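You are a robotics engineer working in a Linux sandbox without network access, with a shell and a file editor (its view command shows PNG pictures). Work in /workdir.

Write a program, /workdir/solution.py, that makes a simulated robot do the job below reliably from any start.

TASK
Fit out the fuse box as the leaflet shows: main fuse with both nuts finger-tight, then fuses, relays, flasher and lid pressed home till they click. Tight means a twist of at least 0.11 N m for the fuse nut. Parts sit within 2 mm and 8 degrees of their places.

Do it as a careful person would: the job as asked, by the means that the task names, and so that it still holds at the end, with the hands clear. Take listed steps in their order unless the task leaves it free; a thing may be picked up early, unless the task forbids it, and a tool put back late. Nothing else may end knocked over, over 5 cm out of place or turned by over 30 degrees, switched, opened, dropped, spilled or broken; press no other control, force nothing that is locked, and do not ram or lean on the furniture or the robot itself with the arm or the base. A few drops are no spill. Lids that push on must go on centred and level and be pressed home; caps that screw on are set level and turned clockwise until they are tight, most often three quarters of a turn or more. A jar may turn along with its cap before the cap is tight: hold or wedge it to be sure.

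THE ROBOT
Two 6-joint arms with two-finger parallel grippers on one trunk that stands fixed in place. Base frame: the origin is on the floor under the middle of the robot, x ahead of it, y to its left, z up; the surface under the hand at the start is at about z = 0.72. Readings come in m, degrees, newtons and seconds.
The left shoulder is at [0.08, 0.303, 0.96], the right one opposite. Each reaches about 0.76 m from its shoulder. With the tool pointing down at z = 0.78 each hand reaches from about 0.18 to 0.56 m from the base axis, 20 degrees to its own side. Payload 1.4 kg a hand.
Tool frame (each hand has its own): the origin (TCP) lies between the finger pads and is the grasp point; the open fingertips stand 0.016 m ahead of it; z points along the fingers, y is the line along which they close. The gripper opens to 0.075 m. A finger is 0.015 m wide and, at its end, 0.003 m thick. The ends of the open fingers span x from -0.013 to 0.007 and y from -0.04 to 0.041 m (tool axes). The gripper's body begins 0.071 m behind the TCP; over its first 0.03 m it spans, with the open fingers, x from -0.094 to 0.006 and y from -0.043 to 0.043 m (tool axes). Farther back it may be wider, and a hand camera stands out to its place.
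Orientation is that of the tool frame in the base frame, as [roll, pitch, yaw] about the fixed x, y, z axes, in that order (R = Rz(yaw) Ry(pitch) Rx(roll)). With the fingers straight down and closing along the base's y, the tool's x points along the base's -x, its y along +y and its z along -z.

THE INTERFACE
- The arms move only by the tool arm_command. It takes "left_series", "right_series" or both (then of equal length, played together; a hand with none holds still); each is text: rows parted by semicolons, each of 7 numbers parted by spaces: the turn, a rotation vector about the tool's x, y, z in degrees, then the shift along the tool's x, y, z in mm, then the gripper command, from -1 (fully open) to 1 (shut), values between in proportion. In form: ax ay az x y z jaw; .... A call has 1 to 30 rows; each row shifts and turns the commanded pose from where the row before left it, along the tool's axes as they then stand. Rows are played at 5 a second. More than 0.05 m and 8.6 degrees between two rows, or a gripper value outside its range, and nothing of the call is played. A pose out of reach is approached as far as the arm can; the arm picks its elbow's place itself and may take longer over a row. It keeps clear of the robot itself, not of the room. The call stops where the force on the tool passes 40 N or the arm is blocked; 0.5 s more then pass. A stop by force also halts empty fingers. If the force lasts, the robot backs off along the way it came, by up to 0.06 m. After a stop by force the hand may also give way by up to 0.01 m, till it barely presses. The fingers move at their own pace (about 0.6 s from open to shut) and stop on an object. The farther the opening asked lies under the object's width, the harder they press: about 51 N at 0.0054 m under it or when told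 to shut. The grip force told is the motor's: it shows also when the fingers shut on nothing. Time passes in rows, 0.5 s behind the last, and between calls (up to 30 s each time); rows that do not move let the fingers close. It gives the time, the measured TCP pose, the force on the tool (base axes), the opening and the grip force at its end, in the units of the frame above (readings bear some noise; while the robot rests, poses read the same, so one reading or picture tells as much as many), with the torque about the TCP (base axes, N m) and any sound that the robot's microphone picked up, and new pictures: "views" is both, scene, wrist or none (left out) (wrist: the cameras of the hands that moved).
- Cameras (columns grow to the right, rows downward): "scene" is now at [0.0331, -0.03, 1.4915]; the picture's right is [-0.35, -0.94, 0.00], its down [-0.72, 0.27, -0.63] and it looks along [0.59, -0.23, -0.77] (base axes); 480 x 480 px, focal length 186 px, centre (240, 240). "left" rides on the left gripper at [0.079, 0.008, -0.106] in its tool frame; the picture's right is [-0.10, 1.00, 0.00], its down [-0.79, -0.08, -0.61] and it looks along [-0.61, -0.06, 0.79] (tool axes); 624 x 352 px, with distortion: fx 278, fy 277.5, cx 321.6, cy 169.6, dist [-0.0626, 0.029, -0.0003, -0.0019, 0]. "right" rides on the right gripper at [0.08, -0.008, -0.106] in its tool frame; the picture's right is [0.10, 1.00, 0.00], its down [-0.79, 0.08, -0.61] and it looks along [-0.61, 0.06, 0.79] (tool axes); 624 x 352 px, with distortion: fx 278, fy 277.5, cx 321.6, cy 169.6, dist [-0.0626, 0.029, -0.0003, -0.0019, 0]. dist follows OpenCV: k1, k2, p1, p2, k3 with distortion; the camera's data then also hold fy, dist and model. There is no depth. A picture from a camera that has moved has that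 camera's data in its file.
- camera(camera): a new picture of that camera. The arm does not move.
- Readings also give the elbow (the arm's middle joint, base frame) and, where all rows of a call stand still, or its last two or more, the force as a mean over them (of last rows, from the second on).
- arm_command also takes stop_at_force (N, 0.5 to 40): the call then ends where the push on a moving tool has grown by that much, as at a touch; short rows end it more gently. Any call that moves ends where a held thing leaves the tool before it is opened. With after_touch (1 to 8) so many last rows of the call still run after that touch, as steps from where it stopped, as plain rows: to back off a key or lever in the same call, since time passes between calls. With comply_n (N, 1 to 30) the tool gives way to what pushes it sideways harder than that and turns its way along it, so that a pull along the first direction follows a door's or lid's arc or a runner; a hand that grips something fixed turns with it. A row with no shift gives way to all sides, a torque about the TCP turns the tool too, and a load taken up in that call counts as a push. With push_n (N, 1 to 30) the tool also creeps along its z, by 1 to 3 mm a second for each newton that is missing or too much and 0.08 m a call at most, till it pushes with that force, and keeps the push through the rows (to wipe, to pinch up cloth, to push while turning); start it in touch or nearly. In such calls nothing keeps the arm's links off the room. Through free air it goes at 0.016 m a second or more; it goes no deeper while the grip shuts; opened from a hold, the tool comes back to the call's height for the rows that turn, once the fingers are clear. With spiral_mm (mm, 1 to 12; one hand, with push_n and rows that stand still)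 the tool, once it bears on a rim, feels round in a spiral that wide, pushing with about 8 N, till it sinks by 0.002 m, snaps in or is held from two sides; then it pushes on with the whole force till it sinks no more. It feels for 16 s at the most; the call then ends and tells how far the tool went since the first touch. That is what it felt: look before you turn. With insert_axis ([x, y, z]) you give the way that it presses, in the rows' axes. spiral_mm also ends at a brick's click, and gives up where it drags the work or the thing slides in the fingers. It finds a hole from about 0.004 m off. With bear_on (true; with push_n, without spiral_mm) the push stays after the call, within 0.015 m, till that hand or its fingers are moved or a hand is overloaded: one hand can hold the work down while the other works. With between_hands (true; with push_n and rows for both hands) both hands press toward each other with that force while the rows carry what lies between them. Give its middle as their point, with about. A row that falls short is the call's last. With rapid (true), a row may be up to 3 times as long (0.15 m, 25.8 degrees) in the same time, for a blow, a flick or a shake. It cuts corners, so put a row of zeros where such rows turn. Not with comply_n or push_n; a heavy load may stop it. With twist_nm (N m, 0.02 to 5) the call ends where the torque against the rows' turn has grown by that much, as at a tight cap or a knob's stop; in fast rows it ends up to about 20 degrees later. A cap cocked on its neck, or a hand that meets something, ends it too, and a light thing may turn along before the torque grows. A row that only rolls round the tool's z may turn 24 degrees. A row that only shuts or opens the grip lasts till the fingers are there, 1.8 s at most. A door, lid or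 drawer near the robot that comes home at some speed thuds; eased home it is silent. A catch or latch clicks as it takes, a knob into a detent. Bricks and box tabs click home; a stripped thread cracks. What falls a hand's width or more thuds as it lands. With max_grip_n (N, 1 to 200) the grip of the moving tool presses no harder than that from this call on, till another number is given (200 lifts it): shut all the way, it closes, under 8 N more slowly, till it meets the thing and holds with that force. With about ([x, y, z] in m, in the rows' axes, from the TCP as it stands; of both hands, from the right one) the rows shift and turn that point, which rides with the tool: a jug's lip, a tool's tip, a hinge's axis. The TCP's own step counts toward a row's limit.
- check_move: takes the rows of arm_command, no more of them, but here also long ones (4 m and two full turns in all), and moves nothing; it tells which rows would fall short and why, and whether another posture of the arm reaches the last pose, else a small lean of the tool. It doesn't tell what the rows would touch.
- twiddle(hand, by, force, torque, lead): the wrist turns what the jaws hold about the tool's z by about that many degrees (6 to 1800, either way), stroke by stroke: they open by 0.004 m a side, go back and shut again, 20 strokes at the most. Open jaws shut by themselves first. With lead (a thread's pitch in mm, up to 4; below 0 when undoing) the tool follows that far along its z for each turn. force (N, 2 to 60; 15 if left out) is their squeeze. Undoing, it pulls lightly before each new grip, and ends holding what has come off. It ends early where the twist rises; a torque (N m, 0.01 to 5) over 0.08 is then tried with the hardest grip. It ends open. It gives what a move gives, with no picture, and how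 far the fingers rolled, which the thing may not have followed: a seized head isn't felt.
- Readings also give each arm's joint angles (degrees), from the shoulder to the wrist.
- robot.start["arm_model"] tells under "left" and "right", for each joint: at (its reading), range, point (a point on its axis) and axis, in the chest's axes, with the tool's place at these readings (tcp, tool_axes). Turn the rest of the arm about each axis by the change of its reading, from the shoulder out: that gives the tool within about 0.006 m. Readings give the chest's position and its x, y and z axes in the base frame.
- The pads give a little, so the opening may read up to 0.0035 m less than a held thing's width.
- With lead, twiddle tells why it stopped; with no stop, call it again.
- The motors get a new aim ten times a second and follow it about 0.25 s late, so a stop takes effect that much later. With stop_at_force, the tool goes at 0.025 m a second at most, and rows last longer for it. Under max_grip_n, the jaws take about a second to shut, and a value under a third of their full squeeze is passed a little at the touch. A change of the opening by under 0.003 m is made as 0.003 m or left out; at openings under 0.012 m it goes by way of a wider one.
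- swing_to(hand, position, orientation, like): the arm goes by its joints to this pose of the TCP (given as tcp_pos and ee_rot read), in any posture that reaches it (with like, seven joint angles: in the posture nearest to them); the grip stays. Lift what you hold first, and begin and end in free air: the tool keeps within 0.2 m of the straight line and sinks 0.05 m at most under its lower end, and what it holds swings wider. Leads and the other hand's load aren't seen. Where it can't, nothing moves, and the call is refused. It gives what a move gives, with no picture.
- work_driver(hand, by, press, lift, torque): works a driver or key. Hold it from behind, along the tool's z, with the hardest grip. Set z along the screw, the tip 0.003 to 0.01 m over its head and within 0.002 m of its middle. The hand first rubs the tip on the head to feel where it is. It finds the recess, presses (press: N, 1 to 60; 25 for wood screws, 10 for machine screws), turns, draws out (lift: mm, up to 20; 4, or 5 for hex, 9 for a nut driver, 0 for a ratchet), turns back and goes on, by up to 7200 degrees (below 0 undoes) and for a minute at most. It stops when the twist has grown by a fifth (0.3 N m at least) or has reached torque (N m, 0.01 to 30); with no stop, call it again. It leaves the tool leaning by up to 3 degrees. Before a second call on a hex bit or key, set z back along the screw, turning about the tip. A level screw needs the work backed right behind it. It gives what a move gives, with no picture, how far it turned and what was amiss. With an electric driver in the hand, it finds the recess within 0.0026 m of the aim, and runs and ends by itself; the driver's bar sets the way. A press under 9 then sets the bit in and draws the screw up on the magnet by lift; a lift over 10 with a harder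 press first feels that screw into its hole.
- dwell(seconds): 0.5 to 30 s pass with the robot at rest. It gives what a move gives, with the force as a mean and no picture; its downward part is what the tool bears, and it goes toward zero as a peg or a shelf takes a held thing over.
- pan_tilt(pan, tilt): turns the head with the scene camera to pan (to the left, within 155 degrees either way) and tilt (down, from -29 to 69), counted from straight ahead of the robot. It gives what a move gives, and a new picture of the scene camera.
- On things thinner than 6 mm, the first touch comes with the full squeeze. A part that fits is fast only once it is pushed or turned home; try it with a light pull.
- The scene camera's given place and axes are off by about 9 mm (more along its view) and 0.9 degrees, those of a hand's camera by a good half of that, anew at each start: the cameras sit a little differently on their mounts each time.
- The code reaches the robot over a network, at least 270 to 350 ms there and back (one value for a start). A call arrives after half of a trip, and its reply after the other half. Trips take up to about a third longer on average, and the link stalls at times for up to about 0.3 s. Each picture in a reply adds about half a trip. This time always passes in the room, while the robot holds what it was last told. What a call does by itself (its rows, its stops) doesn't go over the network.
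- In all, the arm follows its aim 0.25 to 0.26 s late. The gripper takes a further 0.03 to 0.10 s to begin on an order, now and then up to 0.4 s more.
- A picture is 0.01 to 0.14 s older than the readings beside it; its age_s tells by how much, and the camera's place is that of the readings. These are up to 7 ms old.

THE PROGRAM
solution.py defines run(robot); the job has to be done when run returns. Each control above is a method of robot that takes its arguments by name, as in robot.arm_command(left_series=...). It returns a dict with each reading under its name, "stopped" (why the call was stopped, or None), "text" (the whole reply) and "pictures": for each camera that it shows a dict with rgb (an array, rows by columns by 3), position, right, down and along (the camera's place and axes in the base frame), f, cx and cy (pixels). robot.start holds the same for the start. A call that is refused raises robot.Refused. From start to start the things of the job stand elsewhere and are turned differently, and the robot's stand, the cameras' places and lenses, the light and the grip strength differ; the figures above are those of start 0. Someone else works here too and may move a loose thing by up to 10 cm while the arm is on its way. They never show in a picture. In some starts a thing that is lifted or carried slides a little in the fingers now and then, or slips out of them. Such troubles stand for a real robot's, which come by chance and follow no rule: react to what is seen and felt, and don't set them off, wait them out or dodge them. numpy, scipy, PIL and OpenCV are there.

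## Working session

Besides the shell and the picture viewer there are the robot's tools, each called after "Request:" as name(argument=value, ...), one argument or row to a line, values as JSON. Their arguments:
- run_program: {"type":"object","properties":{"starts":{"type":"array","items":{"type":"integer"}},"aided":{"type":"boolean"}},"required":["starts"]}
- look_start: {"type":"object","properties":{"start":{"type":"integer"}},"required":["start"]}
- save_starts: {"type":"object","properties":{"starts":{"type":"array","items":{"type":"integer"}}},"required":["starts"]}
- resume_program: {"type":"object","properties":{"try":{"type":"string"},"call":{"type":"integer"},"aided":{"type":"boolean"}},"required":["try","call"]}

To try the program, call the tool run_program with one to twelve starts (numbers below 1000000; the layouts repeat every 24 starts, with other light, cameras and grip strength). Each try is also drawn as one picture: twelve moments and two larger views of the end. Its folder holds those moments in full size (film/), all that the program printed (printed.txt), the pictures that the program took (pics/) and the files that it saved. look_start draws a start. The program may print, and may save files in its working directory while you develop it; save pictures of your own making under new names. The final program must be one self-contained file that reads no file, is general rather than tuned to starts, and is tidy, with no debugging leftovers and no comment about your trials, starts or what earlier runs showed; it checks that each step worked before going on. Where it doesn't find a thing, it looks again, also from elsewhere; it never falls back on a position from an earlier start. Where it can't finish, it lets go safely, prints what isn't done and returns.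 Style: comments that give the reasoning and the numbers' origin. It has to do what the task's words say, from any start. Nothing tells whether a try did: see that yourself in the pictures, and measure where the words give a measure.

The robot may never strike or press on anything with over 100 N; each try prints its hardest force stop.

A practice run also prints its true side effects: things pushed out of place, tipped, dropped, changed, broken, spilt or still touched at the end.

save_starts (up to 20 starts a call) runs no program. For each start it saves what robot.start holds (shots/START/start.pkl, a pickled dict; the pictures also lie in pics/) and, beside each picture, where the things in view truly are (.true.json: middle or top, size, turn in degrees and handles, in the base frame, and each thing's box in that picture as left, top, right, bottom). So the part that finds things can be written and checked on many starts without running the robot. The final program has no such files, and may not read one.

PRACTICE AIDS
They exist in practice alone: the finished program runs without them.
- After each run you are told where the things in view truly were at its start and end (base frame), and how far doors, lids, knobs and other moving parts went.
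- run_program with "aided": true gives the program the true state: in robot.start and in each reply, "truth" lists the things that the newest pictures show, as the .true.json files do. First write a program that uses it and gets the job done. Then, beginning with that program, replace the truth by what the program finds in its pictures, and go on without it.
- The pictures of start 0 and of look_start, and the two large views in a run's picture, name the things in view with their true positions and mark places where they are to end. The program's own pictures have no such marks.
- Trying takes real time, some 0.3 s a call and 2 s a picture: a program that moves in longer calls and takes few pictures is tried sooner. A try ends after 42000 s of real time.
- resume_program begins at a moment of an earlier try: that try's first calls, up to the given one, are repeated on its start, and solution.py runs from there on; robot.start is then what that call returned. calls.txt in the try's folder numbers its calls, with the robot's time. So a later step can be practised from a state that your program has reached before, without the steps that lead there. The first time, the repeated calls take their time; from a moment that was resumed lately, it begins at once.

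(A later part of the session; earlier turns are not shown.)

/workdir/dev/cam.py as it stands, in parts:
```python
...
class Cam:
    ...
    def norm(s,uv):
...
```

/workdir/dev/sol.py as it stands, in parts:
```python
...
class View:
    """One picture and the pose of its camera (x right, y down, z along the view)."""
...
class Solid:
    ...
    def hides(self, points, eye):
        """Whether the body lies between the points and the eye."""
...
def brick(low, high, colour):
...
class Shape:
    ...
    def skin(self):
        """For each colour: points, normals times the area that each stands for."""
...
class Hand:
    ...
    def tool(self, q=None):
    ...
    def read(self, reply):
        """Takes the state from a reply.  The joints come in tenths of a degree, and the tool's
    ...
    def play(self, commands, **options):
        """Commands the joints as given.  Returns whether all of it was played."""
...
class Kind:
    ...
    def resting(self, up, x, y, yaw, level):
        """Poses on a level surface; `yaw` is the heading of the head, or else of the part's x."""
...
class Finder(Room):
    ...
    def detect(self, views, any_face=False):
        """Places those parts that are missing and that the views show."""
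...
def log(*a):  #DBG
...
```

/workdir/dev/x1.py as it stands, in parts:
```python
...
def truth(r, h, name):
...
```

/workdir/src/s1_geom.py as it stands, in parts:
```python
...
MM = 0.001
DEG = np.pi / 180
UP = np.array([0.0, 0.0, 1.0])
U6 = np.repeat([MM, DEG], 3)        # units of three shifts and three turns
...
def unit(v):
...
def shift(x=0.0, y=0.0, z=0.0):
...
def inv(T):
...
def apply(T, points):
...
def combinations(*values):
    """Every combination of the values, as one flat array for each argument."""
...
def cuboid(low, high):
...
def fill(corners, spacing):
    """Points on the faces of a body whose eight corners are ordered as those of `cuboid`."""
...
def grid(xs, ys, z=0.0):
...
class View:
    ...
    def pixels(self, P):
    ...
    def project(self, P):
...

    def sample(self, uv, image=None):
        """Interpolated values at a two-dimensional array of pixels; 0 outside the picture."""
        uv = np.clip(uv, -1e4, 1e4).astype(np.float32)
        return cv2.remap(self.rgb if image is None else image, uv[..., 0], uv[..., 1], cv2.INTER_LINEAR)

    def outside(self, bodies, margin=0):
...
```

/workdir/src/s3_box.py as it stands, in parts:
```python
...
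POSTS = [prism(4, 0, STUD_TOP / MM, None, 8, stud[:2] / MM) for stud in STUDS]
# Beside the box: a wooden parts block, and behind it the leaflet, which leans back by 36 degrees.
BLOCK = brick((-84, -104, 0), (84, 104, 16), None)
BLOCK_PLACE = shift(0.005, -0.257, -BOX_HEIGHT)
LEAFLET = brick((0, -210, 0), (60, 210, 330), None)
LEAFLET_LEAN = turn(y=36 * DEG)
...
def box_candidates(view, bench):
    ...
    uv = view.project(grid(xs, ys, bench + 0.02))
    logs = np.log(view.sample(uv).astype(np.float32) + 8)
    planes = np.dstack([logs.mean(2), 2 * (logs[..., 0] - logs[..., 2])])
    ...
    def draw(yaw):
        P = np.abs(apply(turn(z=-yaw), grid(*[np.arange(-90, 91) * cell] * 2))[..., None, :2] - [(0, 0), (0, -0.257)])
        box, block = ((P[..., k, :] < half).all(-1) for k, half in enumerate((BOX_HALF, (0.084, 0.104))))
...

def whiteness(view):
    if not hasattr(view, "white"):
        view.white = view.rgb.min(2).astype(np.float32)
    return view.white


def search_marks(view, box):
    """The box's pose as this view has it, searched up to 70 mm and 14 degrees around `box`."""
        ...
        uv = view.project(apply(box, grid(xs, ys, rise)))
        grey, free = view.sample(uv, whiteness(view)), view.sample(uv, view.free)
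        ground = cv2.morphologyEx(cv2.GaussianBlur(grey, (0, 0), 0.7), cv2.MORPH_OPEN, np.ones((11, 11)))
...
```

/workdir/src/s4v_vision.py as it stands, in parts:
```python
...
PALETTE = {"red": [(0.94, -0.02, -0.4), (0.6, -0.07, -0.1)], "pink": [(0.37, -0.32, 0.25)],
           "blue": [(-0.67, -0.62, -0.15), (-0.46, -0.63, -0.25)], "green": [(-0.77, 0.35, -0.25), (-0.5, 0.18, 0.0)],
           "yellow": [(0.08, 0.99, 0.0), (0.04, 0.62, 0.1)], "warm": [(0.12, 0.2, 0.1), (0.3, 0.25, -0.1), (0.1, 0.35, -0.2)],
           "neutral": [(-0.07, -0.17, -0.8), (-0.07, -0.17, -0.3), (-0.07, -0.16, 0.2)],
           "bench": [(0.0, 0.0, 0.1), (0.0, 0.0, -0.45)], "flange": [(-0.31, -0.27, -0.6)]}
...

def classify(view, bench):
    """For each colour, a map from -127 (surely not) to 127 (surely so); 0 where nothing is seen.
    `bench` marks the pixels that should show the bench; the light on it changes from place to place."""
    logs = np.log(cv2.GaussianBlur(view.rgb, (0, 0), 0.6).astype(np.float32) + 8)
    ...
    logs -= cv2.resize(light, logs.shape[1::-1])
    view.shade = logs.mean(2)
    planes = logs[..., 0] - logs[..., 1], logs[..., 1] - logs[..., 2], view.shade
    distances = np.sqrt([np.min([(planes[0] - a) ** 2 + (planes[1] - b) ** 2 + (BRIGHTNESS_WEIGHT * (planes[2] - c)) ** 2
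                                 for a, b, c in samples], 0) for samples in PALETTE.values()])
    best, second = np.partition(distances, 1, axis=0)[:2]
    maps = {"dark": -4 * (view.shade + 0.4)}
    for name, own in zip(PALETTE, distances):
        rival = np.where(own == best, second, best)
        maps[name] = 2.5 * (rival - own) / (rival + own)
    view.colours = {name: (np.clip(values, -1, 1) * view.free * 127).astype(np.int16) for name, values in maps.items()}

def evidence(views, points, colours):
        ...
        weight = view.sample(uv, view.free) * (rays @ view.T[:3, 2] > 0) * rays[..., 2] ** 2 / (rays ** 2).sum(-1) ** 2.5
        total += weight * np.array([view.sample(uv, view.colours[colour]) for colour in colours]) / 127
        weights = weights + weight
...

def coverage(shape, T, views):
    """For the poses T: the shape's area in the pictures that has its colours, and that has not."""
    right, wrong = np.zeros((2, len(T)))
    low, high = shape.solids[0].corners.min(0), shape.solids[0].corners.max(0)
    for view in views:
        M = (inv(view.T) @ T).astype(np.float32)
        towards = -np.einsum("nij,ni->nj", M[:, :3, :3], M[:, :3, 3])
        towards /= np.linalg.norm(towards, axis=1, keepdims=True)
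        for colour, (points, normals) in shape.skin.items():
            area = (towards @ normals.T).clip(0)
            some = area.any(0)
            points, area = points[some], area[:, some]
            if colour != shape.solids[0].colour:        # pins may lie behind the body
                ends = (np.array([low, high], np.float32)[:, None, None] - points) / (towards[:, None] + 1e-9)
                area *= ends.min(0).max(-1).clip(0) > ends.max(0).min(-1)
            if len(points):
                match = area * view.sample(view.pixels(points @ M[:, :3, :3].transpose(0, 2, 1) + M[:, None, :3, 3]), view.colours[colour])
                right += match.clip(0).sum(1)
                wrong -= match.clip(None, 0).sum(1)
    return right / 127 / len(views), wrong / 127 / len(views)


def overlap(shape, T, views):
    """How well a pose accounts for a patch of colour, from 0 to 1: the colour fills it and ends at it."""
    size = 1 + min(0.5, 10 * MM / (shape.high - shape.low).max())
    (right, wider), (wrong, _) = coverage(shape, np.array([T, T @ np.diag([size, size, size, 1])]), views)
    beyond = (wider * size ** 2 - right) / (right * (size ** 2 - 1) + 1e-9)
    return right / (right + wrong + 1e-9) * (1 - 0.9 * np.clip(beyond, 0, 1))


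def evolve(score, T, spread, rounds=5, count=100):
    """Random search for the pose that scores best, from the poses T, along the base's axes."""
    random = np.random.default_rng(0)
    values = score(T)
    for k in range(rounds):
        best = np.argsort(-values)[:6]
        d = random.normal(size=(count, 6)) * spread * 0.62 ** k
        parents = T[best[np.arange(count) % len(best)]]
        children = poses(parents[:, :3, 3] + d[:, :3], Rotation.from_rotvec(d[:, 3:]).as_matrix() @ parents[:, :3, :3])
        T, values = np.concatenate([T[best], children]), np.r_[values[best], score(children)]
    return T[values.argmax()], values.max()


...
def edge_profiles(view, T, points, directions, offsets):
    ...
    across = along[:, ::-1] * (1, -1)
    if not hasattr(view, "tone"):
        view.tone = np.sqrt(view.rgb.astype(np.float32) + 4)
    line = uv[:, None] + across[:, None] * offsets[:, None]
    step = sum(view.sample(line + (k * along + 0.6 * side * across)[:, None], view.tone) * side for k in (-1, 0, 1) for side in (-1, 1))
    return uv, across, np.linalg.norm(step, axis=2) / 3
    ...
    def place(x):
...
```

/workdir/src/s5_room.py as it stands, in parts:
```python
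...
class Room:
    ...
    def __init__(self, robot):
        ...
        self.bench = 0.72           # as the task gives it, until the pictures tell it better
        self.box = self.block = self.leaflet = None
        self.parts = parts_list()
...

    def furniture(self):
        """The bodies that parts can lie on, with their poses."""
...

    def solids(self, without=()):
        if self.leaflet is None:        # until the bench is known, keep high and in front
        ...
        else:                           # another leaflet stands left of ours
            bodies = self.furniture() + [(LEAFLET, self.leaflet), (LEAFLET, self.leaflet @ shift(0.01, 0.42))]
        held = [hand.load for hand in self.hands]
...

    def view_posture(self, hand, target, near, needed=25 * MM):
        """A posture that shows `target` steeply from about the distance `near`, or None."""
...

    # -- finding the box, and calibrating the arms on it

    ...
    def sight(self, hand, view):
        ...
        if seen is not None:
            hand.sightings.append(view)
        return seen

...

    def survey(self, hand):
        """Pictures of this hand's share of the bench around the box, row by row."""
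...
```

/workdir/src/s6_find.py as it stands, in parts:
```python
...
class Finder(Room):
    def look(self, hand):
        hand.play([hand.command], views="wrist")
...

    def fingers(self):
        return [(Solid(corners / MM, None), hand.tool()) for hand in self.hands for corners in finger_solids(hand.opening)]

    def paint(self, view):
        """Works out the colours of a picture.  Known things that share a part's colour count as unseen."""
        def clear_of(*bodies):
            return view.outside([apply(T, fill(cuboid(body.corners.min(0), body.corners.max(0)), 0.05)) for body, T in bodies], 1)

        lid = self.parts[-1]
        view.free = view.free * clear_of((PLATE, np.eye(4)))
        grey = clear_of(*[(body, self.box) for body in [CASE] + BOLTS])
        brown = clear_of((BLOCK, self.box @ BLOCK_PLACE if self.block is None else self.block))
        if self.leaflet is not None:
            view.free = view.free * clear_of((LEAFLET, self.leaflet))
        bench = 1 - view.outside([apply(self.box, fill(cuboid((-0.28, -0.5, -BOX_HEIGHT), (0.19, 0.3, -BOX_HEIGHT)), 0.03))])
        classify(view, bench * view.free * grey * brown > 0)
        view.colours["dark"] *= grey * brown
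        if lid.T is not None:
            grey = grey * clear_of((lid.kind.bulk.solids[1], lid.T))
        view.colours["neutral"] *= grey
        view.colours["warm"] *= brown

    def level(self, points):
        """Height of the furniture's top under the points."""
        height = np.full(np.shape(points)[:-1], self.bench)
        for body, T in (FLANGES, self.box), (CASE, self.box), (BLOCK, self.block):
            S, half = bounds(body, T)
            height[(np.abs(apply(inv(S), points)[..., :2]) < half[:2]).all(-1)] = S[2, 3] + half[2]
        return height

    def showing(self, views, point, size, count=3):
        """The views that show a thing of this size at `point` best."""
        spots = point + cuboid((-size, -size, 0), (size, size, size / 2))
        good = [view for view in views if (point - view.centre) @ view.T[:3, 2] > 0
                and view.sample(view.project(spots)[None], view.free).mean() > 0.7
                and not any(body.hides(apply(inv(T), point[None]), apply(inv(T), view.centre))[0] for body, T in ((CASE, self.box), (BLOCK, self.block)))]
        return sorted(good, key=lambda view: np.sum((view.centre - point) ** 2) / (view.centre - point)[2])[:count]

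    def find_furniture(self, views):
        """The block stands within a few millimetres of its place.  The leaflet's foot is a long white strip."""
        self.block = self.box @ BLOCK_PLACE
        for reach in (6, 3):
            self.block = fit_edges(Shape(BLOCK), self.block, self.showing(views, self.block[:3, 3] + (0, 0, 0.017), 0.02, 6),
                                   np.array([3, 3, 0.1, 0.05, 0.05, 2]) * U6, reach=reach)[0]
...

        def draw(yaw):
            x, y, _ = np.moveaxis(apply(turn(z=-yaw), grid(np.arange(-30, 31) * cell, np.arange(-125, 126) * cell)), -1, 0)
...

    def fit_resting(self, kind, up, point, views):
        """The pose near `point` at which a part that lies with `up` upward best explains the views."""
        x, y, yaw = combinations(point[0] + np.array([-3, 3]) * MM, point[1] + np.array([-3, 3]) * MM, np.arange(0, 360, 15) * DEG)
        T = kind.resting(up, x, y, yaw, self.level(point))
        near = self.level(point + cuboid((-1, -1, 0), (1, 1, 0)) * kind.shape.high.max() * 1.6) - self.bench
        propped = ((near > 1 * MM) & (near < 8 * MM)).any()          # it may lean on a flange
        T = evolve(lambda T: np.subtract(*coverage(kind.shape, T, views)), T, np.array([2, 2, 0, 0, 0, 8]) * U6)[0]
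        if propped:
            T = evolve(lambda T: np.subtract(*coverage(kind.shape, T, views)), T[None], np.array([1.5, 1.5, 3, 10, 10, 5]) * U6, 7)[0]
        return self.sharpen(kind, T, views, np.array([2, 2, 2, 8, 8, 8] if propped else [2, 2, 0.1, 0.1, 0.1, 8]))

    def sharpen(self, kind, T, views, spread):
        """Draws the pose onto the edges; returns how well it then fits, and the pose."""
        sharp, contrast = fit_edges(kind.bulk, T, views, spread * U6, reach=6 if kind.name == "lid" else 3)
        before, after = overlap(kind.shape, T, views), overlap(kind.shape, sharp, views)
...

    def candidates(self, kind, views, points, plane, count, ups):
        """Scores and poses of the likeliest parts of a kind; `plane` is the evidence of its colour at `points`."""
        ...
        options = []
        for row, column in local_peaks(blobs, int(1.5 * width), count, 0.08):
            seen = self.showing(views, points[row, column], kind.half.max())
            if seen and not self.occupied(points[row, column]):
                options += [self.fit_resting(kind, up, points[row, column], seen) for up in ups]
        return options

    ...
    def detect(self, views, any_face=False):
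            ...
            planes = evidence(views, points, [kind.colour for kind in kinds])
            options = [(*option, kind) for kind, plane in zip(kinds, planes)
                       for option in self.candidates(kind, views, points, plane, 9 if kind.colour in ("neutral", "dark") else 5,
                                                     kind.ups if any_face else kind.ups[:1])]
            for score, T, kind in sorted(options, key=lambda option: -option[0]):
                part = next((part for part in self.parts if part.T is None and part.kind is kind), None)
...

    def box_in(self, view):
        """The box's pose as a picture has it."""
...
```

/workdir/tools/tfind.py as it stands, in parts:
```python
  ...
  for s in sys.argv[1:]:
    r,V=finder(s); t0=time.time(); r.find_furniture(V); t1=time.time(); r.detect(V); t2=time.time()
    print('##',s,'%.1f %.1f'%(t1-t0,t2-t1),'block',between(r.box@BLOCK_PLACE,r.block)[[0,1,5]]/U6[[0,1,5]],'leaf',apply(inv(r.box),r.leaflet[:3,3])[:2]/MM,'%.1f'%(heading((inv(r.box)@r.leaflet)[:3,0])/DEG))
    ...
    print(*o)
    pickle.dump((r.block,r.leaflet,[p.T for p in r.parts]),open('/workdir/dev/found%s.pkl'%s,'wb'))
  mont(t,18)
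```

View /workdir/pics/a.png

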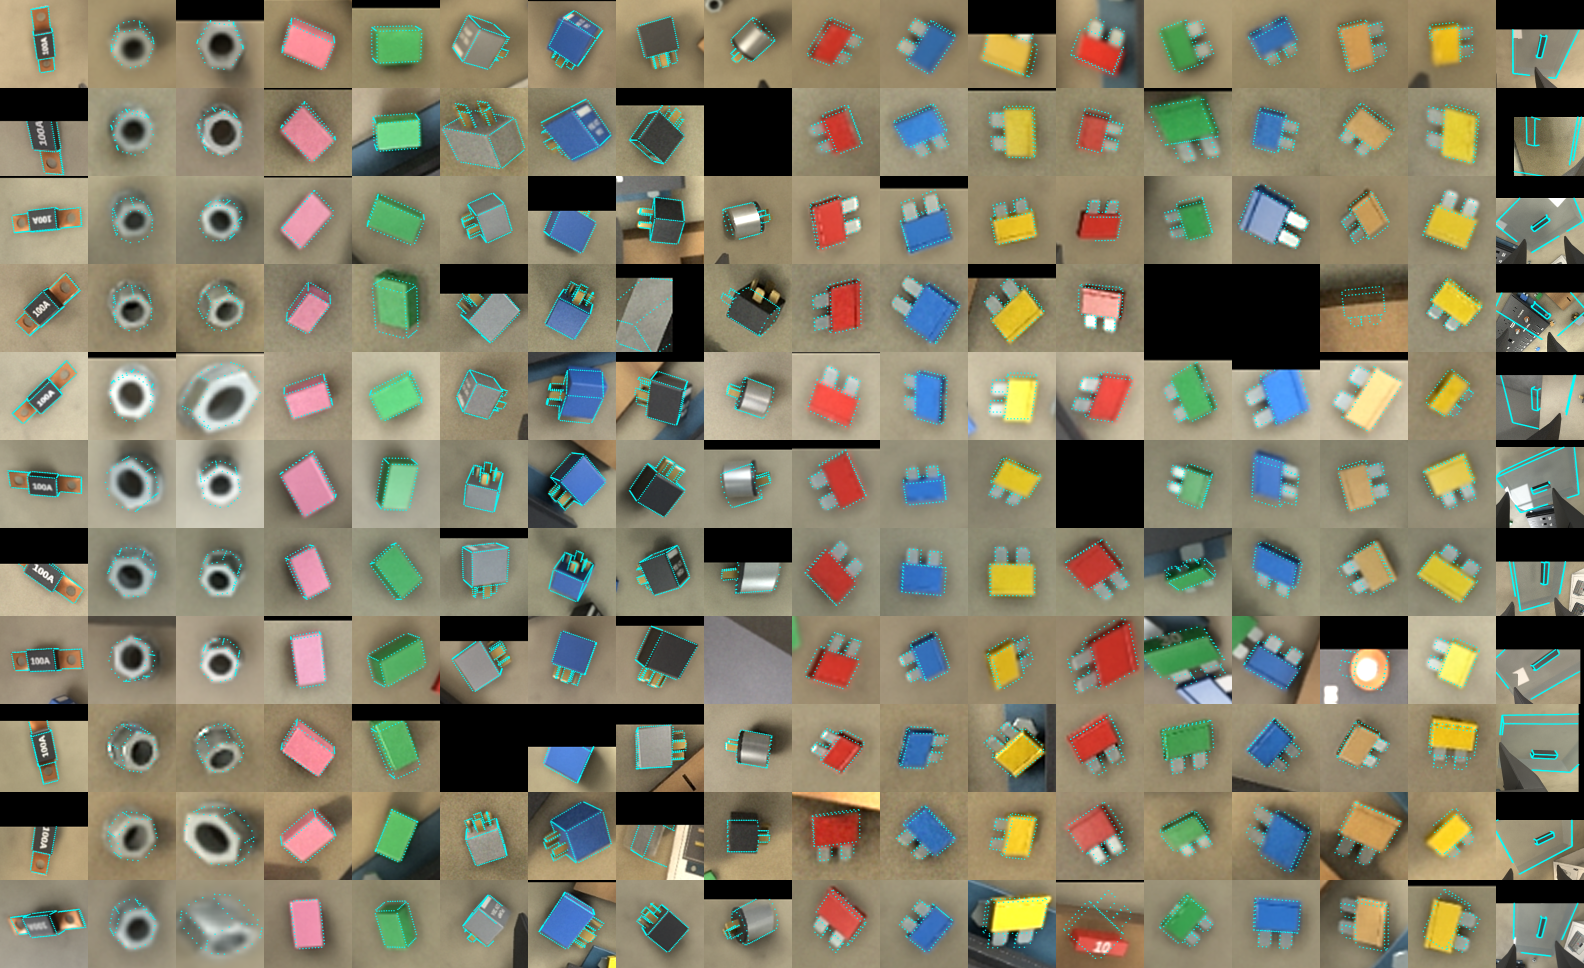

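```bash
cd /workdir; python3 - <<'E'
s=open('src/s1_geom.py').read()
s=s.replace('''    def sample(self, uv, image=None):
        """Interpolated values at a two-dimensional array of pixels; 0 outside the picture."""
        uv = np.clip(uv, -1e4, 1e4).astype(np.float32)
        return cv2.remap(self.rgb if image is None else image, uv[..., 0], uv[..., 1], cv2.INTER_LINEAR)
''','''    def sample(self, uv, image=None, zero=0):
        """Interpolated values, less `zero`, at a two-dimensional array of pixels; 0 outside the picture."""
        uv = np.clip(uv, -1e4, 1e4).astype(np.float32)
        values = cv2.remap(self.rgb if image is None else image, uv[..., 0], uv[..., 1], cv2.INTER_LINEAR, borderValue=zero)
        return values.astype(np.float32) - zero

    def colour(self, uv, name):
        """How surely the pixels have a colour, from -1 to 1, once `classify` has worked that out."""
        return self.sample(uv, self.colours[name], 128) / 127
''')
open('src/s1_geom.py','w').write(s)

s=open('src/s4v_vision.py').read()
s=s.replace('''    """For each colour, a map from -127 (surely not) to 127 (surely so); 0 where nothing is seen.
    `bench`''','''    """For each colour, a map from 1 (surely not) to 255 (surely so); 128 where nothing is seen.
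    `bench`''')
s=s.replace('''    view.shade = logs.mean(2)
    planes = logs[..., 0] - logs[..., 1], logs[..., 1] - logs[..., 2], view.shade
''','''    planes = logs[..., 0] - logs[..., 1], logs[..., 1] - logs[..., 2], logs.mean(2)
''')
s=s.replace('''    maps = {"dark": -4 * (view.shade + 0.4)}
    for name, own in zip(PALETTE, distances):''','''    maps = {"dark": -4 * (planes[2] + 0.4), "shade": planes[2] / 2}
    for name, own in zip(list(PALETTE)[:-2], distances):''')
s=s.replace("(np.clip(values, -1, 1) * view.free * 127).astype(np.int16)","(128.5 + np.clip(values, -1, 1) * view.free * 127).astype(np.uint8)")
s=s.replace("np.array([view.sample(uv, view.colours[colour]) for colour in colours]) / 127","np.array([view.colour(uv, colour) for colour in colours])")
a=s.index("def coverage"); b=s.index("def evolve")
s=s[:a]+'''def coverage(shape, T, views):
    """For each of the shape's colours and the poses T: its area in the pictures, and how much of that
    has the colour and has not."""
    sums = np.zeros((3, len(shape.skin), len(T)))
    ends = np.array([shape.solids[0].corners.min(0), shape.solids[0].corners.max(0)], np.float32)
    for view in views:
        M = (inv(view.T) @ T).astype(np.float32)
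        towards = -np.einsum("nij,ni->nj", M[:, :3, :3], M[:, :3, 3])
        towards /= np.linalg.norm(towards, axis=1, keepdims=True)
        for k, (colour, (points, normals)) in enumerate(shape.skin.items()):
            area = (towards @ normals.T).clip(0)
            some = area.any(0)
            points, area = points[some], area[:, some]
            if k > 0:        # pins may lie behind the body
                reach = (ends[:, None, None] - points) / (towards[:, None] + 1e-9)
                area *= reach.min(0).max(-1).clip(0) > reach.max(0).min(-1)
            if len(points):
                match = area * view.colour(view.pixels(points @ M[:, :3, :3].transpose(0, 2, 1) + M[:, None, :3, 3]), colour)
                sums[:, k] += area.sum(1), match.clip(0).sum(1), -match.clip(None, 0).sum(1)
    return sums


def agreement(shape, T, views):
    _, right, wrong = coverage(shape, T, views)
    return (right - wrong).sum(0)


def overlap(shape, T, views):
    """How well a pose accounts for a patch of colour, from 0 to 1: the colour fills it and ends at it,
    and the pins are where they should be.  What is unseen counts half against it."""
    size = 1 + min(0.5, 10 * MM / (shape.high - shape.low).max())
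    area, right, wrong = coverage(shape, np.array([T, T @ np.diag([size, size, size, 1])]), views) + 1e-9
    filled = (2 * right / (area + right + wrong))[:, 0]
    own, wider = right.sum(0)
    beyond = np.clip((wider * size ** 2 - own) / (own * (size ** 2 - 1)), 0, 1)
    return filled[0] * (0.4 + 0.6 * min(1, filled[-1] / 0.6)) * (1 - 0.9 * beyond)


'''+s[b:]
s=s.replace('''    if not hasattr(view, "tone"):
        view.tone = np.sqrt(view.rgb.astype(np.float32) + 4)
''','')
s=s.replace("step = sum(view.sample(line + (k * along + 0.6 * side * across)[:, None], view.tone) * side for","step = sum(np.sqrt(view.sample(line + (k * along + 0.6 * side * across)[:, None]) + 4) * side for")
open('src/s4v_vision.py','w').write(s)

s=open('src/s3_box.py').read()
s=s.replace("BLOCK = brick((-84, -104, 0), (84, 104, 16), None)\nBLOCK_PLACE = shift(0.005, -0.257, -BOX_HEIGHT)\n","BLOCK = brick((-74, -359, -28), (94, -151, -12), None)\n")
s=s.replace("# Beside the box: a wooden parts block, and behind it the leaflet,","# A wooden parts block is mounted beside the box.  Behind them stands the leaflet,").replace(" which leans back by 36 degrees."," leaning back by 36 degrees.")
s=s.replace("(0, -0.257)","(0.01, -0.255)").replace("logs = np.log(view.sample(uv).astype(np.float32) + 8)","logs = np.log(view.sample(uv) + 8)")
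s=s.replace('''def whiteness(view):
    if not hasattr(view, "white"):
        view.white = view.rgb.min(2).astype(np.float32)
    return view.white


''','').replace("view.sample(uv, whiteness(view))","view.sample(uv).min(-1)")
open('src/s3_box.py','w').write(s)

s=open('src/s5_room.py').read()
a=s.index("    def furniture"); b=s.index("    def solids")
s=s[:a]+s[b:]
s=s.replace("bodies = self.furniture() + [(LEAFLET, self.leaflet), (LEAFLET, self.leaflet @ shift(0.01, 0.42))]","bodies = [(body, self.box) for body in [CASE, FLANGES, BLOCK] + BOLTS + POSTS]\n            bodies += [(LEAFLET, self.leaflet), (LEAFLET, self.leaflet @ shift(0.01, 0.42))]")
s=s.replace("self.box = self.block = self.leaflet = None","self.box = self.leaflet = None")
s=s.replace('''            hand.sightings.append(view)
''','''            view.rgb = view.free = None
            hand.sightings.append(view)
''')
a=s.index("    def view_posture"); b=s.index("    # -- finding the box, and")
s=s[:a]+'''    def view_posture(self, hand, target, near, needed=25 * MM, way=-UP):
        """A posture that shows `target` from about the distance `near`, looking along `way`; or None."""
        distance, lean, roll, side = combinations(near * np.array([1, 1.15, 1.3, 1.5, 1.8]), np.arange(-30, 56, 5) * DEG,
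                                                  np.arange(-90, 91, 30) * DEG, np.array([-15, 0, 15]) * DEG)
        T, sight = self.view_poses(hand, target, distance, lean, roll, side)
        cost = np.log(distance / np.clip(sight @ way, 0.05, 1) ** 2) + 0.05 * np.abs(roll) + 0.2 * np.abs(side)
        return next(self.first_clear(hand, T, lambda q: cost + 0.1 * np.abs(q[:, 5] - hand.q[5]), needed), None)

    def look(self, hand):
        hand.play([hand.command], views="wrist")       # the arm creeps on for a moment after a move
        return hand.view(hand.reply["pictures"][hand.side])

    def picture(self, hand, posture):
        """A view from a posture.  If the arm stops short, the view is as good for being known."""
        try:
            self.travel(hand, posture)
        except Trouble as trouble:
            log('picture:', trouble, hand.reply['text'][-300:])  #DBG
        return self.look(hand)

    def pictures(self, targets, near):
        """Views of points, each given with the way to look along it.  One hand does its share first."""
        views = []
        for hand in sorted(self.hands, key=lambda hand: abs(hand.tool()[1, 3])):
            own = [(point, way) for point, way in targets if self.nearest_first(point)[0] is hand]
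            while own:
                point, way = own.pop(int(np.argmin([np.linalg.norm(point - hand.tool()[:3, 3]) for point, _ in own])))
                posture = self.view_posture(hand, point, near, way=way)
                if posture is not None:
                    views.append(self.picture(hand, posture))
        return views

'''+s[b:]
a=s.index("    def survey")
s=s[:a].rstrip()+"\n"
open('src/s5_room.py','w').write(s)

s=open('src/s6_find.py').read()
a=s.index("    def look(self"); b=s.index("    def fingers")
s=s[:a]+s[b:]
a=s.index("    def paint"); b=s.index("        def draw(yaw)")
s=s[:a]+'''    def paint(self, view):
        """Works out the colours of a picture.  Known things that share a part's colour count as unseen."""
        def clear_of(T, *bodies):
            return view.outside([apply(T, fill(cuboid(body.corners.min(0), body.corners.max(0)), 0.05)) for body in bodies], 1)

        lid = self.parts[-1]
        view.free = view.free * clear_of(np.eye(4), PLATE)
        if self.leaflet is not None:
            view.free = view.free * clear_of(self.leaflet, LEAFLET)
        case, block = clear_of(self.box, CASE, *BOLTS, *POSTS), clear_of(self.box, BLOCK)
        bench = 1 - clear_of(self.box, brick((-280, -500, -29), (190, 300, -28), None))
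        classify(view, bench * view.free * case * block > 0)
        haze = 1 if lid.T is None else clear_of(lid.T, lid.kind.bulk.solids[1])
        for colour, seen in ("dark", case * block), ("neutral", case * haze), ("warm", block):
            view.colours[colour][seen == 0] = 128

    def level(self, points):
        """Height of whatever lies under the points, loose things aside."""
        flat, height = apply(inv(self.box), points)[..., :2], np.full(np.shape(points)[:-1], self.bench)
        for body in FLANGES, CASE, BLOCK:
            low, high = body.corners.min(0), body.corners.max(0)
            height[((flat > low[:2]) & (flat < high[:2])).all(-1)] = self.box[2, 3] + high[2]
        return height

    def showing(self, views, point, size, count=3):
        """The views that show a thing of this size at `point` best: whole, near and steep."""
        spots, ranked = point + cuboid((-size, -size, 0), (size, size, size / 2)) * 1.3, []
        for view in views:
            ray, share = view.centre - point, view.sample(view.project(spots)[None], view.free).mean()
            hidden = any(body.hides(apply(inv(self.box), point[None]), apply(inv(self.box), view.centre))[0] for body in (CASE, BLOCK))
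            if ray @ view.T[:3, 2] < 0 and share > 0.7 and not hidden:
                ranked.append((ray @ ray / ray[2] / share ** 4, view))
        ranked.sort(key=lambda item: item[0])
        return [view for rank, view in ranked[:count] if rank < 2.5 * ranked[0][0]]

    def find_leaflet(self, views):
        """The leaflet's foot is a long white strip."""
        for view in views:
            self.paint(view)
        cell = 2 * MM
        xs, ys = np.arange(0.1, 0.34, cell), np.arange(-0.4, 0.5, cell)
        paper = evidence(views, apply(self.box, grid(xs, ys, -BOX_HEIGHT)), ["neutral"])[0]

'''+s[b:]
a=s.index("    def fit_resting"); b=s.index("    def sharpen")
s=s[:a]+'''    def fit_resting(self, kind, up, point, views):
        """The pose near `point` at which a part that lies with `up` upward best explains the views."""
        score = functools.partial(agreement, kind.shape, views=views)
        x, y, yaw = combinations(point[0] + np.array([-3, 3]) * MM, point[1] + np.array([-3, 3]) * MM, np.arange(0, 360, 15) * DEG)
        T = evolve(score, kind.resting(up, x, y, yaw, self.level(point)), np.array([2, 2, 0, 0, 0, 8]) * U6)
        around = self.level(point + cuboid((-1, -1, 0), (1, 1, 0)) * kind.shape.high.max() * 1.3) - self.bench
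        if ((around > 1 * MM) & (around < 20 * MM)).any():        # it may lean on a flange, or stand in a slot of the block
            return self.sharpen(kind, evolve(score, T[None], np.array([1.5, 1.5, 3, 10, 10, 5]) * U6, 7), views, [2, 2, 2, 8, 8, 8])
        return self.sharpen(kind, T, views, [2, 2, 0.1, 0.1, 0.1, 8])

'''+s[b:]
s=s.replace("sharp, contrast = fit_edges(kind.bulk, T, views, spread * U6,","sharp, _ = fit_edges(kind.bulk, T, views, spread * U6,")
s=s.replace("def candidates(self, kind, views, points, plane, count, ups):","def candidates(self, kind, views, points, plane):")
s=s.replace("int(1.5 * width), count, 0.08)",'int(1.5 * width), 9 if kind.colour in ("neutral", "dark") else 5, 0.08)')
s=s.replace('''                options += [self.fit_resting(kind, up, points[row, column], seen) for up in ups]
''','''                fits = [self.fit_resting(kind, kind.ups[0], points[row, column], seen)]
                if 0.2 < fits[0][0] < 0.6 and kind.colour not in ("neutral", "dark") or any_face:
                    fits += [(score - 0.1, T) for up in kind.ups[1:] for score, T in [self.fit_resting(kind, up, points[row, column], seen)]]
                options.append(max(fits, key=lambda fit: fit[0]))
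''').replace("def candidates(self, kind, views, points, plane):","def candidates(self, kind, views, points, plane, any_face):")
s=s.replace('''            options = [(*option, kind) for kind, plane in zip(kinds, planes)
                       for option in self.candidates(kind, views, points, plane, 9 if kind.colour in ("neutral", "dark") else 5,
                                                     kind.ups if any_face else kind.ups[:1])]
''','''            options = [(*option, kind) for kind, plane in zip(kinds, planes) for option in self.candidates(kind, views, points, plane, any_face)]
''')
s=s.replace('''    def box_in(self''','''    def survey(self, step=0.0):
        """Views of the whole bench around the box; `step` shifts them."""
        places = [(x, y) for x in (-0.22, -0.11, 0.0, 0.1, 0.19) for y in (0.27, 0.1, -0.07, -0.24, -0.41)] + [(-0.08, 0.44), (0.1, 0.44)]
        return self.pictures([(apply(self.box, (x - step / 2, y + step, -BOX_HEIGHT)), -UP) for x, y in places], 0.26)

    def close_looks(self, parts):
        """Near views of parts; of those with print on their head, from that side."""
        ways = [unit(-UP - 0.8 * part.T[:3, 2] * (part.kind.name in ("relay", "flasher", "cartridge"))) for part in parts]
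        return self.pictures([(part.T[:3, 3], way) for part, way in zip(parts, ways)], 0.17)

    def box_in(self''')
open('src/s6_find.py','w').write(s)
s=open('src/s4v_vision.py').read()
s=s.replace("    return T[values.argmax()], values.max()\n","    return T[values.argmax()]\n")
open('src/s4v_vision.py','w').write(s)
E
sed -i 's/r.find_furniture(V)/r.find_leaflet(V)/; s/,.block.,between(r.box@BLOCK_PLACE,r.block)\[\[0,1,5\]\]\/U6\[\[0,1,5\]\]//; s/r.block,//' tools/tfind.py; tools/build; OMP_NUM_THREADS=1 python3 tools/tfind.py 3 7 9 10 11 14 16 18 19 20 23
```

```text
## 3 1.2 5.2 leaf [198.  -4.] -0.5
fan relay 0.54 fan relay 4; flasher 0.53 flasher unit 2; 20 A fuse of slot 8 0.36 twenty amp fuse 1;
## 7 1.2 5.2 leaf [242. -40.] 0.5
main fuse 0.45 main fuse 3; right nut 0.44 fuse nut 2; fan relay 0.50 fan relay 1; flasher 0.38 flasher unit 3; 10 A fuse of slot 4 0.31 ten amp fuse 1; 20 A fuse of slot 8 0.58 twenty amp fuse 2; lid 0.48  102;
## 9 1.1 5.1 leaf [246. -38.] -0.5
main fuse 0.52 main fuse 3; fan relay 0.62 fan relay 6; pump relay 0.48 horn relay 3; MISSING flasher 15 A fuse of slot 2 0.39 fifteen amp fuse 3; 15 A fuse of slot 6 0.36 fifteen amp fuse 2;
## 10 1.2 4.8 leaf [246.  92.] 3.0
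fan relay 0.52 fan relay 2; pump relay 0.42 horn relay 3; flasher 0.37  138; 10 A fuse of slot 4 0.57 ten amp fuse 2; 20 A fuse of slot 8 0.44 twenty amp fuse 2; lid 0.42  251;
## 11 1.0 4.5 leaf [234.  66.] 4.0
fan relay 0.82 fan relay 7; pump relay 0.80 horn relay 13; flasher 0.37 flasher unit 2; 20 A fuse of slot 3 0.46 twenty amp fuse 2; 30 A fuse of slot 5 0.34 thirty amp fuse 2; 15 A fuse of slot 6 0.31 fifteen amp fuse 12; MISSING 5 A fuse of slot 7 MISSING 20 A fuse of slot 8 lid 0.42  191;
## 14 1.0 4.7 leaf [244. -58.] -4.5
main fuse 0.44 main fuse 2; left nut 0.60  94; MISSING right nut pump relay 0.40 horn relay 1; flasher 0.49 flasher unit 5; MISSING 10 A fuse of slot 4 20 A fuse of slot 8 0.60 twenty amp fuse 1;
## 16 1.0 4.7 leaf [260.  36.] -0.5
main fuse 0.58 main fuse 1; right nut 0.47 flasher unit 16; MISSING fan relay pump relay 0.46 horn relay 2; flasher 0.31  284; 10 A fuse of slot 1 0.56 ten amp fuse 4; 10 A fuse of slot 4 0.39 ten amp fuse 11; 15 A fuse of slot 6 0.39  30; 5 A fuse of slot 7 0.56 five amp fuse 8; 20 A fuse of slot 8 0.34 twenty amp fuse 3; lid 0.39  179;
## 18 0.9 4.5 leaf [250.  96.] -2.5
main fuse 0.53 main fuse 3; right nut 0.47  278; MISSING fan relay pump relay 0.43 horn relay 4; flasher 0.41 flasher unit 4; 20 A fuse of slot 3 0.46 twenty amp fuse 3; 10 A fuse of slot 4 0.60 ten amp fuse 4; 15 A fuse of slot 6 0.53 fifteen amp fuse 5; MISSING 5 A fuse of slot 7 20 A fuse of slot 8 0.44 twenty amp fuse 3; lid 0.37  177;
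## 19 0.9 4.2 leaf [182.  90.] 2.0
pump relay 0.43 horn relay 1; flasher 0.58 flasher unit 1; 20 A fuse of slot 8 0.52 twenty amp fuse 2;
## 20 1.1 4.9 leaf [238. -30.] -1.5
pump relay 0.55 horn relay 0; MISSING flasher 20 A fuse of slot 3 0.49 twenty amp fuse 1; 15 A fuse of slot 6 0.49 fifteen amp fuse 1; 20 A fuse of slot 8 0.39 twenty amp fuse 2;
## 23 1.1 4.8 leaf [232.  24.] 2.5
main fuse 0.60 main fuse 2; pump relay 0.57 horn relay 3; flasher 0.58 flasher unit 3;
```

```bash
cd /workdir; cat > tools/tcol.py <<'E'
import sys;sys.path[:0]=['/workdir/tools','/workdir/dev']
from tfind import *
COL={'red':(0,0,255),'pink':(200,120,255),'blue':(255,60,0),'green':(0,200,0),'yellow':(0,255,255),'warm':(0,110,200),'neutral':(255,255,255)}
def labels(v):
    im=np.zeros(v.rgb.shape,np.float32)+40
    for c,b in COL.items(): w=((v.colours[c].astype(float)-128)/127).clip(0)[...,None]; im=im*(1-w)+w*b
    u=View.__new__(View); u.__dict__=dict(v.__dict__); u.rgb=im.astype(np.uint8)[:,:,::-1]; return u
def parts_of(shape,T,views):
    size = 1 + min(0.5, 10 * MM / (shape.high - shape.low).max())
    area, right, wrong = coverage(shape, np.array([T, T @ np.diag([size, size, size, 1])]), views) + 1e-9
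    filled = (2 * right / (area + right + wrong))[:, 0]; own, wider = right.sum(0)
    return '%.2f %.2f b%.2f n%d'%(filled[0],filled[-1],(wider * size ** 2 - own) / (own * (size ** 2 - 1)),len(views))
if __name__=='__main__':
  t=[]
  for s in sys.argv[1:]:
    r,V=finder(s); r.find_leaflet(V); r.detect(V)
    for p in r.parts:
        if p.T is None or p.score>.6: continue
        vs=r.showing(V,p.T[:3,3],p.kind.half.max()); c=p.T[:3,3]
        for v in vs[:2]:
            size=2.6*278*(p.kind.shape.high-p.kind.shape.low).max()/np.linalg.norm(v.centre-c)
            t+=[cv2.resize(draw(u,[(p.kind.bulk,p.T)] if u is v else [],c,size,150/size,x),(150,150)) for u,x in((v,s+p.name),(labels(v),parts_of(p.kind.shape,p.T,vs)))]
  mont(t[:72],12)
E
OMP_NUM_THREADS=1 python3 tools/tcol.py 3 11 16 18
```

```text
(no output)
```

View /workdir/pics/a.png

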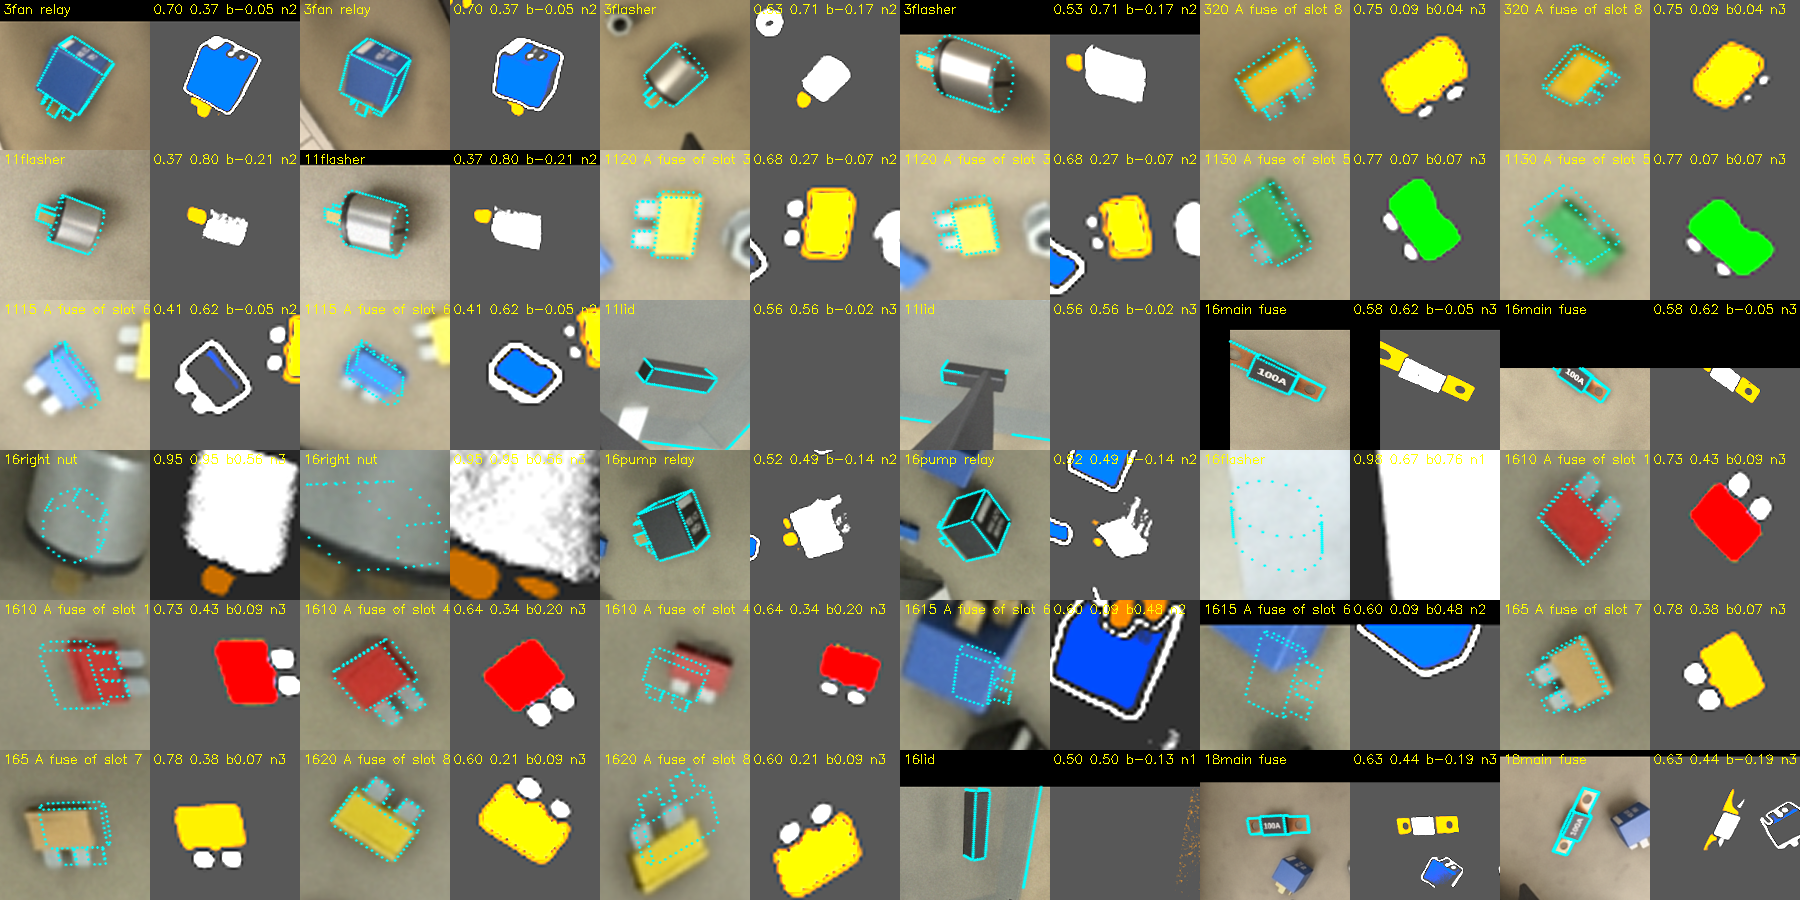

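```bash
cd /workdir; python3 - <<'E'
s=open('src/s4v_vision.py').read()
s=s.replace("def classify(view, bench):","def classify(view, bench, flanges):").replace("    `bench` marks the pixels that should show the bench; the light on it changes from place to place.\"\"\"","    The masks tell where the bench and the box's flanges should be.  The light changes from place to place.\"\"\"")
s=s.replace("    best, second = np.partition","    distances[-1] += ~flanges\n    best, second = np.partition")
s=s.replace('"neutral": [(-0.07, -0.17, -0.8),','"neutral": [(-0.02, -0.08, -1.3), (-0.07, -0.17, -0.8),').replace("-4 * (planes[2] + 0.4)","-5 * (planes[2] + 0.3)")
s=s.replace('(-0.46, -0.63, -0.25)]','(-0.46, -0.63, -0.25), (-0.33, -0.45, 0.1)]')
s=s.replace("    return filled[0] * (0.4 + 0.6 * min(1, filled[-1] / 0.6)) * (1 - 0.9 * beyond)","    pins = 0.6 if shape.solids[0].colour == \"neutral\" else 0.2        # much else is grey\n    return filled[0] * (1 - pins * max(0, 1 - filled[-1] / 0.4)) * (1 - beyond)")
open('src/s4v_vision.py','w').write(s)
s=open('src/s6_find.py').read()
s=s.replace("classify(view, bench * view.free * case * block > 0)","classify(view, bench * view.free * case * block > 0, clear_of(self.box, FLANGES) == 0)")
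open('src/s6_find.py','w').write(s)
E
tools/build; cat > /tmp/c.py <<'E'
import sys;sys.path[:0]=['/workdir/tools','/workdir/dev']
from tfind import *
for s in sys.argv[1:]:
    r,V=finder(s); r.find_leaflet(V); r.detect(V); T=truth(int(s))
    print(s,*[h.errors/np.repeat([DEG, MM, DEG, MM, DEG], [6, 3, 3, 3, 2]) for h in r.hands],sep='\n')
    for v in V:
        E=[]
        for p in r.parts:
            if p.T is None or p.kind.colour in('neutral','dark') or not r.showing([v],p.T[:3,3],.012) or p.T[2,3]>.735: continue
            c=apply(p.T,(p.kind.bulk.low+p.kind.bulk.high)/2); th=min(T,key=lambda t:np.linalg.norm(t['centre']-c))
            if np.linalg.norm(th['centre']-c)>.02 or np.linalg.norm(c-v.centre)>.36: continue
            sc,P=r.fit_resting(p.kind,p.kind.ups[0],p.T[:3,3],[v])
            if sc>.55: E.append((apply(P,(p.kind.bulk.low+p.kind.bulk.high)/2)-th['centre'])[:2]/MM)
        if E: print(v.n,v.side[0],v.q/DEG,len(E),np.median(E,0))
E
OMP_NUM_THREADS=1 python3 /tmp/c.py 16 11
```

```text
16
[-0.17  0.2   0.14  1.16 -2.65  0.37  0.25  1.26  2.46 -0.53  0.56  0.37  0.87  1.48 -0.19  0.12  0.17]
[-0.03  0.01 -0.17  4.92 -0.34  1.46  0.27 -1.39  0.83 -0.08 -0.    0.04 -0.87 -1.49 -3.08 -0.28  0.19]
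15 r [ 31.99   7.81 125.81  51.7   89.   -83.59] 2 [-1.61 -2.36]
16 r [-22.3   21.38 115.47  58.17  88.59 -27.08] 3 [-2.95 -0.76]
17 r [-61.72  31.42  96.21  62.    89.61 -28.1 ] 1 [-1.97  1.12]
18 r [-48.02  49.82  64.42  75.4   89.4  -28.1 ] 1 [-2.16 -0.21]
19 r [-18.39  42.74  82.03  70.72  88.77 -27.99] 1 [-2.39 -1.14]
20 r [ 14.81  40.91  81.48  67.97  89.09 -27.92] 2 [-3.23 -1.11]
21 r [ 36.1   60.59  42.59  81.78  89.72 -28.51] 1 [3.95 0.59]
22 r [ 26.48  54.24  53.02  63.5   90.42 -28.41] 1 [5.18 1.8 ]
23 r [  7.27  59.9   43.98  80.87  90.11 -28.92] 4 [6.48 4.04]
24 r [-16.92  53.2   57.2   75.21  89.9  -28.5 ] 3 [1.59 1.16]
27 r [-15.6   52.83  55.01  62.59  90.3  -28.04] 2 [ 5.13 -2.08]
28 r [  3.89  59.    43.39  67.69  90.31 -28.23] 4 [10.77  1.19]
29 r [ 20.42  60.29  42.49  56.99  90.87 -28.5 ] 1 [7.96 0.36]
31 r [  2.4   54.53  54.91  50.3   91.46 -87.88] 1 [5.04 3.69]
32 r [-13.82  51.09  62.41  47.12  91.31 -87.51] 3 [ 1.69 -1.39]
48 l [ 30.28  54.92  52.    60.89  93.29 -86.22] 1 [-2.64 -7.49]
11
[-0.05  0.11  0.18  1.51  2.93  0.25 -0.57  2.77 -3.46 -0.27 -0.7  -0.46  0.36 -1.59 -0.95  0.05 -0.07]
[ 0.02  0.15  0.28 -2.85 -1.21 -2.31  2.42  3.68  6.4  -0.06 -0.05 -0.22 -0.36  1.59  2.09 -0.18 -0.18]
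15 l [ 20.52  11.08 123.18  44.79  87.08  83.29] 4 [-0.36  2.39]
16 l [43.02 34.5  88.29 55.29 86.6  85.22] 3 [-0.61  2.51]
17 l [32.6  51.42 58.73 67.64 86.91 85.81] 3 [-1.49  1.6 ]
18 l [12.49 29.81 97.   52.11 87.29 84.62] 1 [-0.12  2.33]
21 l [ 8.38 53.42 55.31 69.6  86.58 86.04] 2 [-0.16  6.97]
22 l [25.01 58.01 47.61 62.72 85.98 86.32] 4 [-0.3   2.79]
23 l [19.68 56.89 57.89 39.69 85.61 86.41] 2 [0.06 3.37]
24 l [ 4.32 53.38 58.99 50.89 86.09 86.04] 2 [-1.73  3.54]
42 r [-11.52  18.51 110.8   52.72  90.94  87.91] 1 [-0.27  1.78]
43 r [-7.02 41.27 75.91 65.22 90.78 88.9 ] 1 [-0.67  2.42]
46 r [-4.69 53.17 56.1  63.12 90.4  89.28] 1 [-0.68  3.46]
47 r [-2.88 55.31 57.71 44.4  89.69 89.76] 1 [-0.18  2.93]
```

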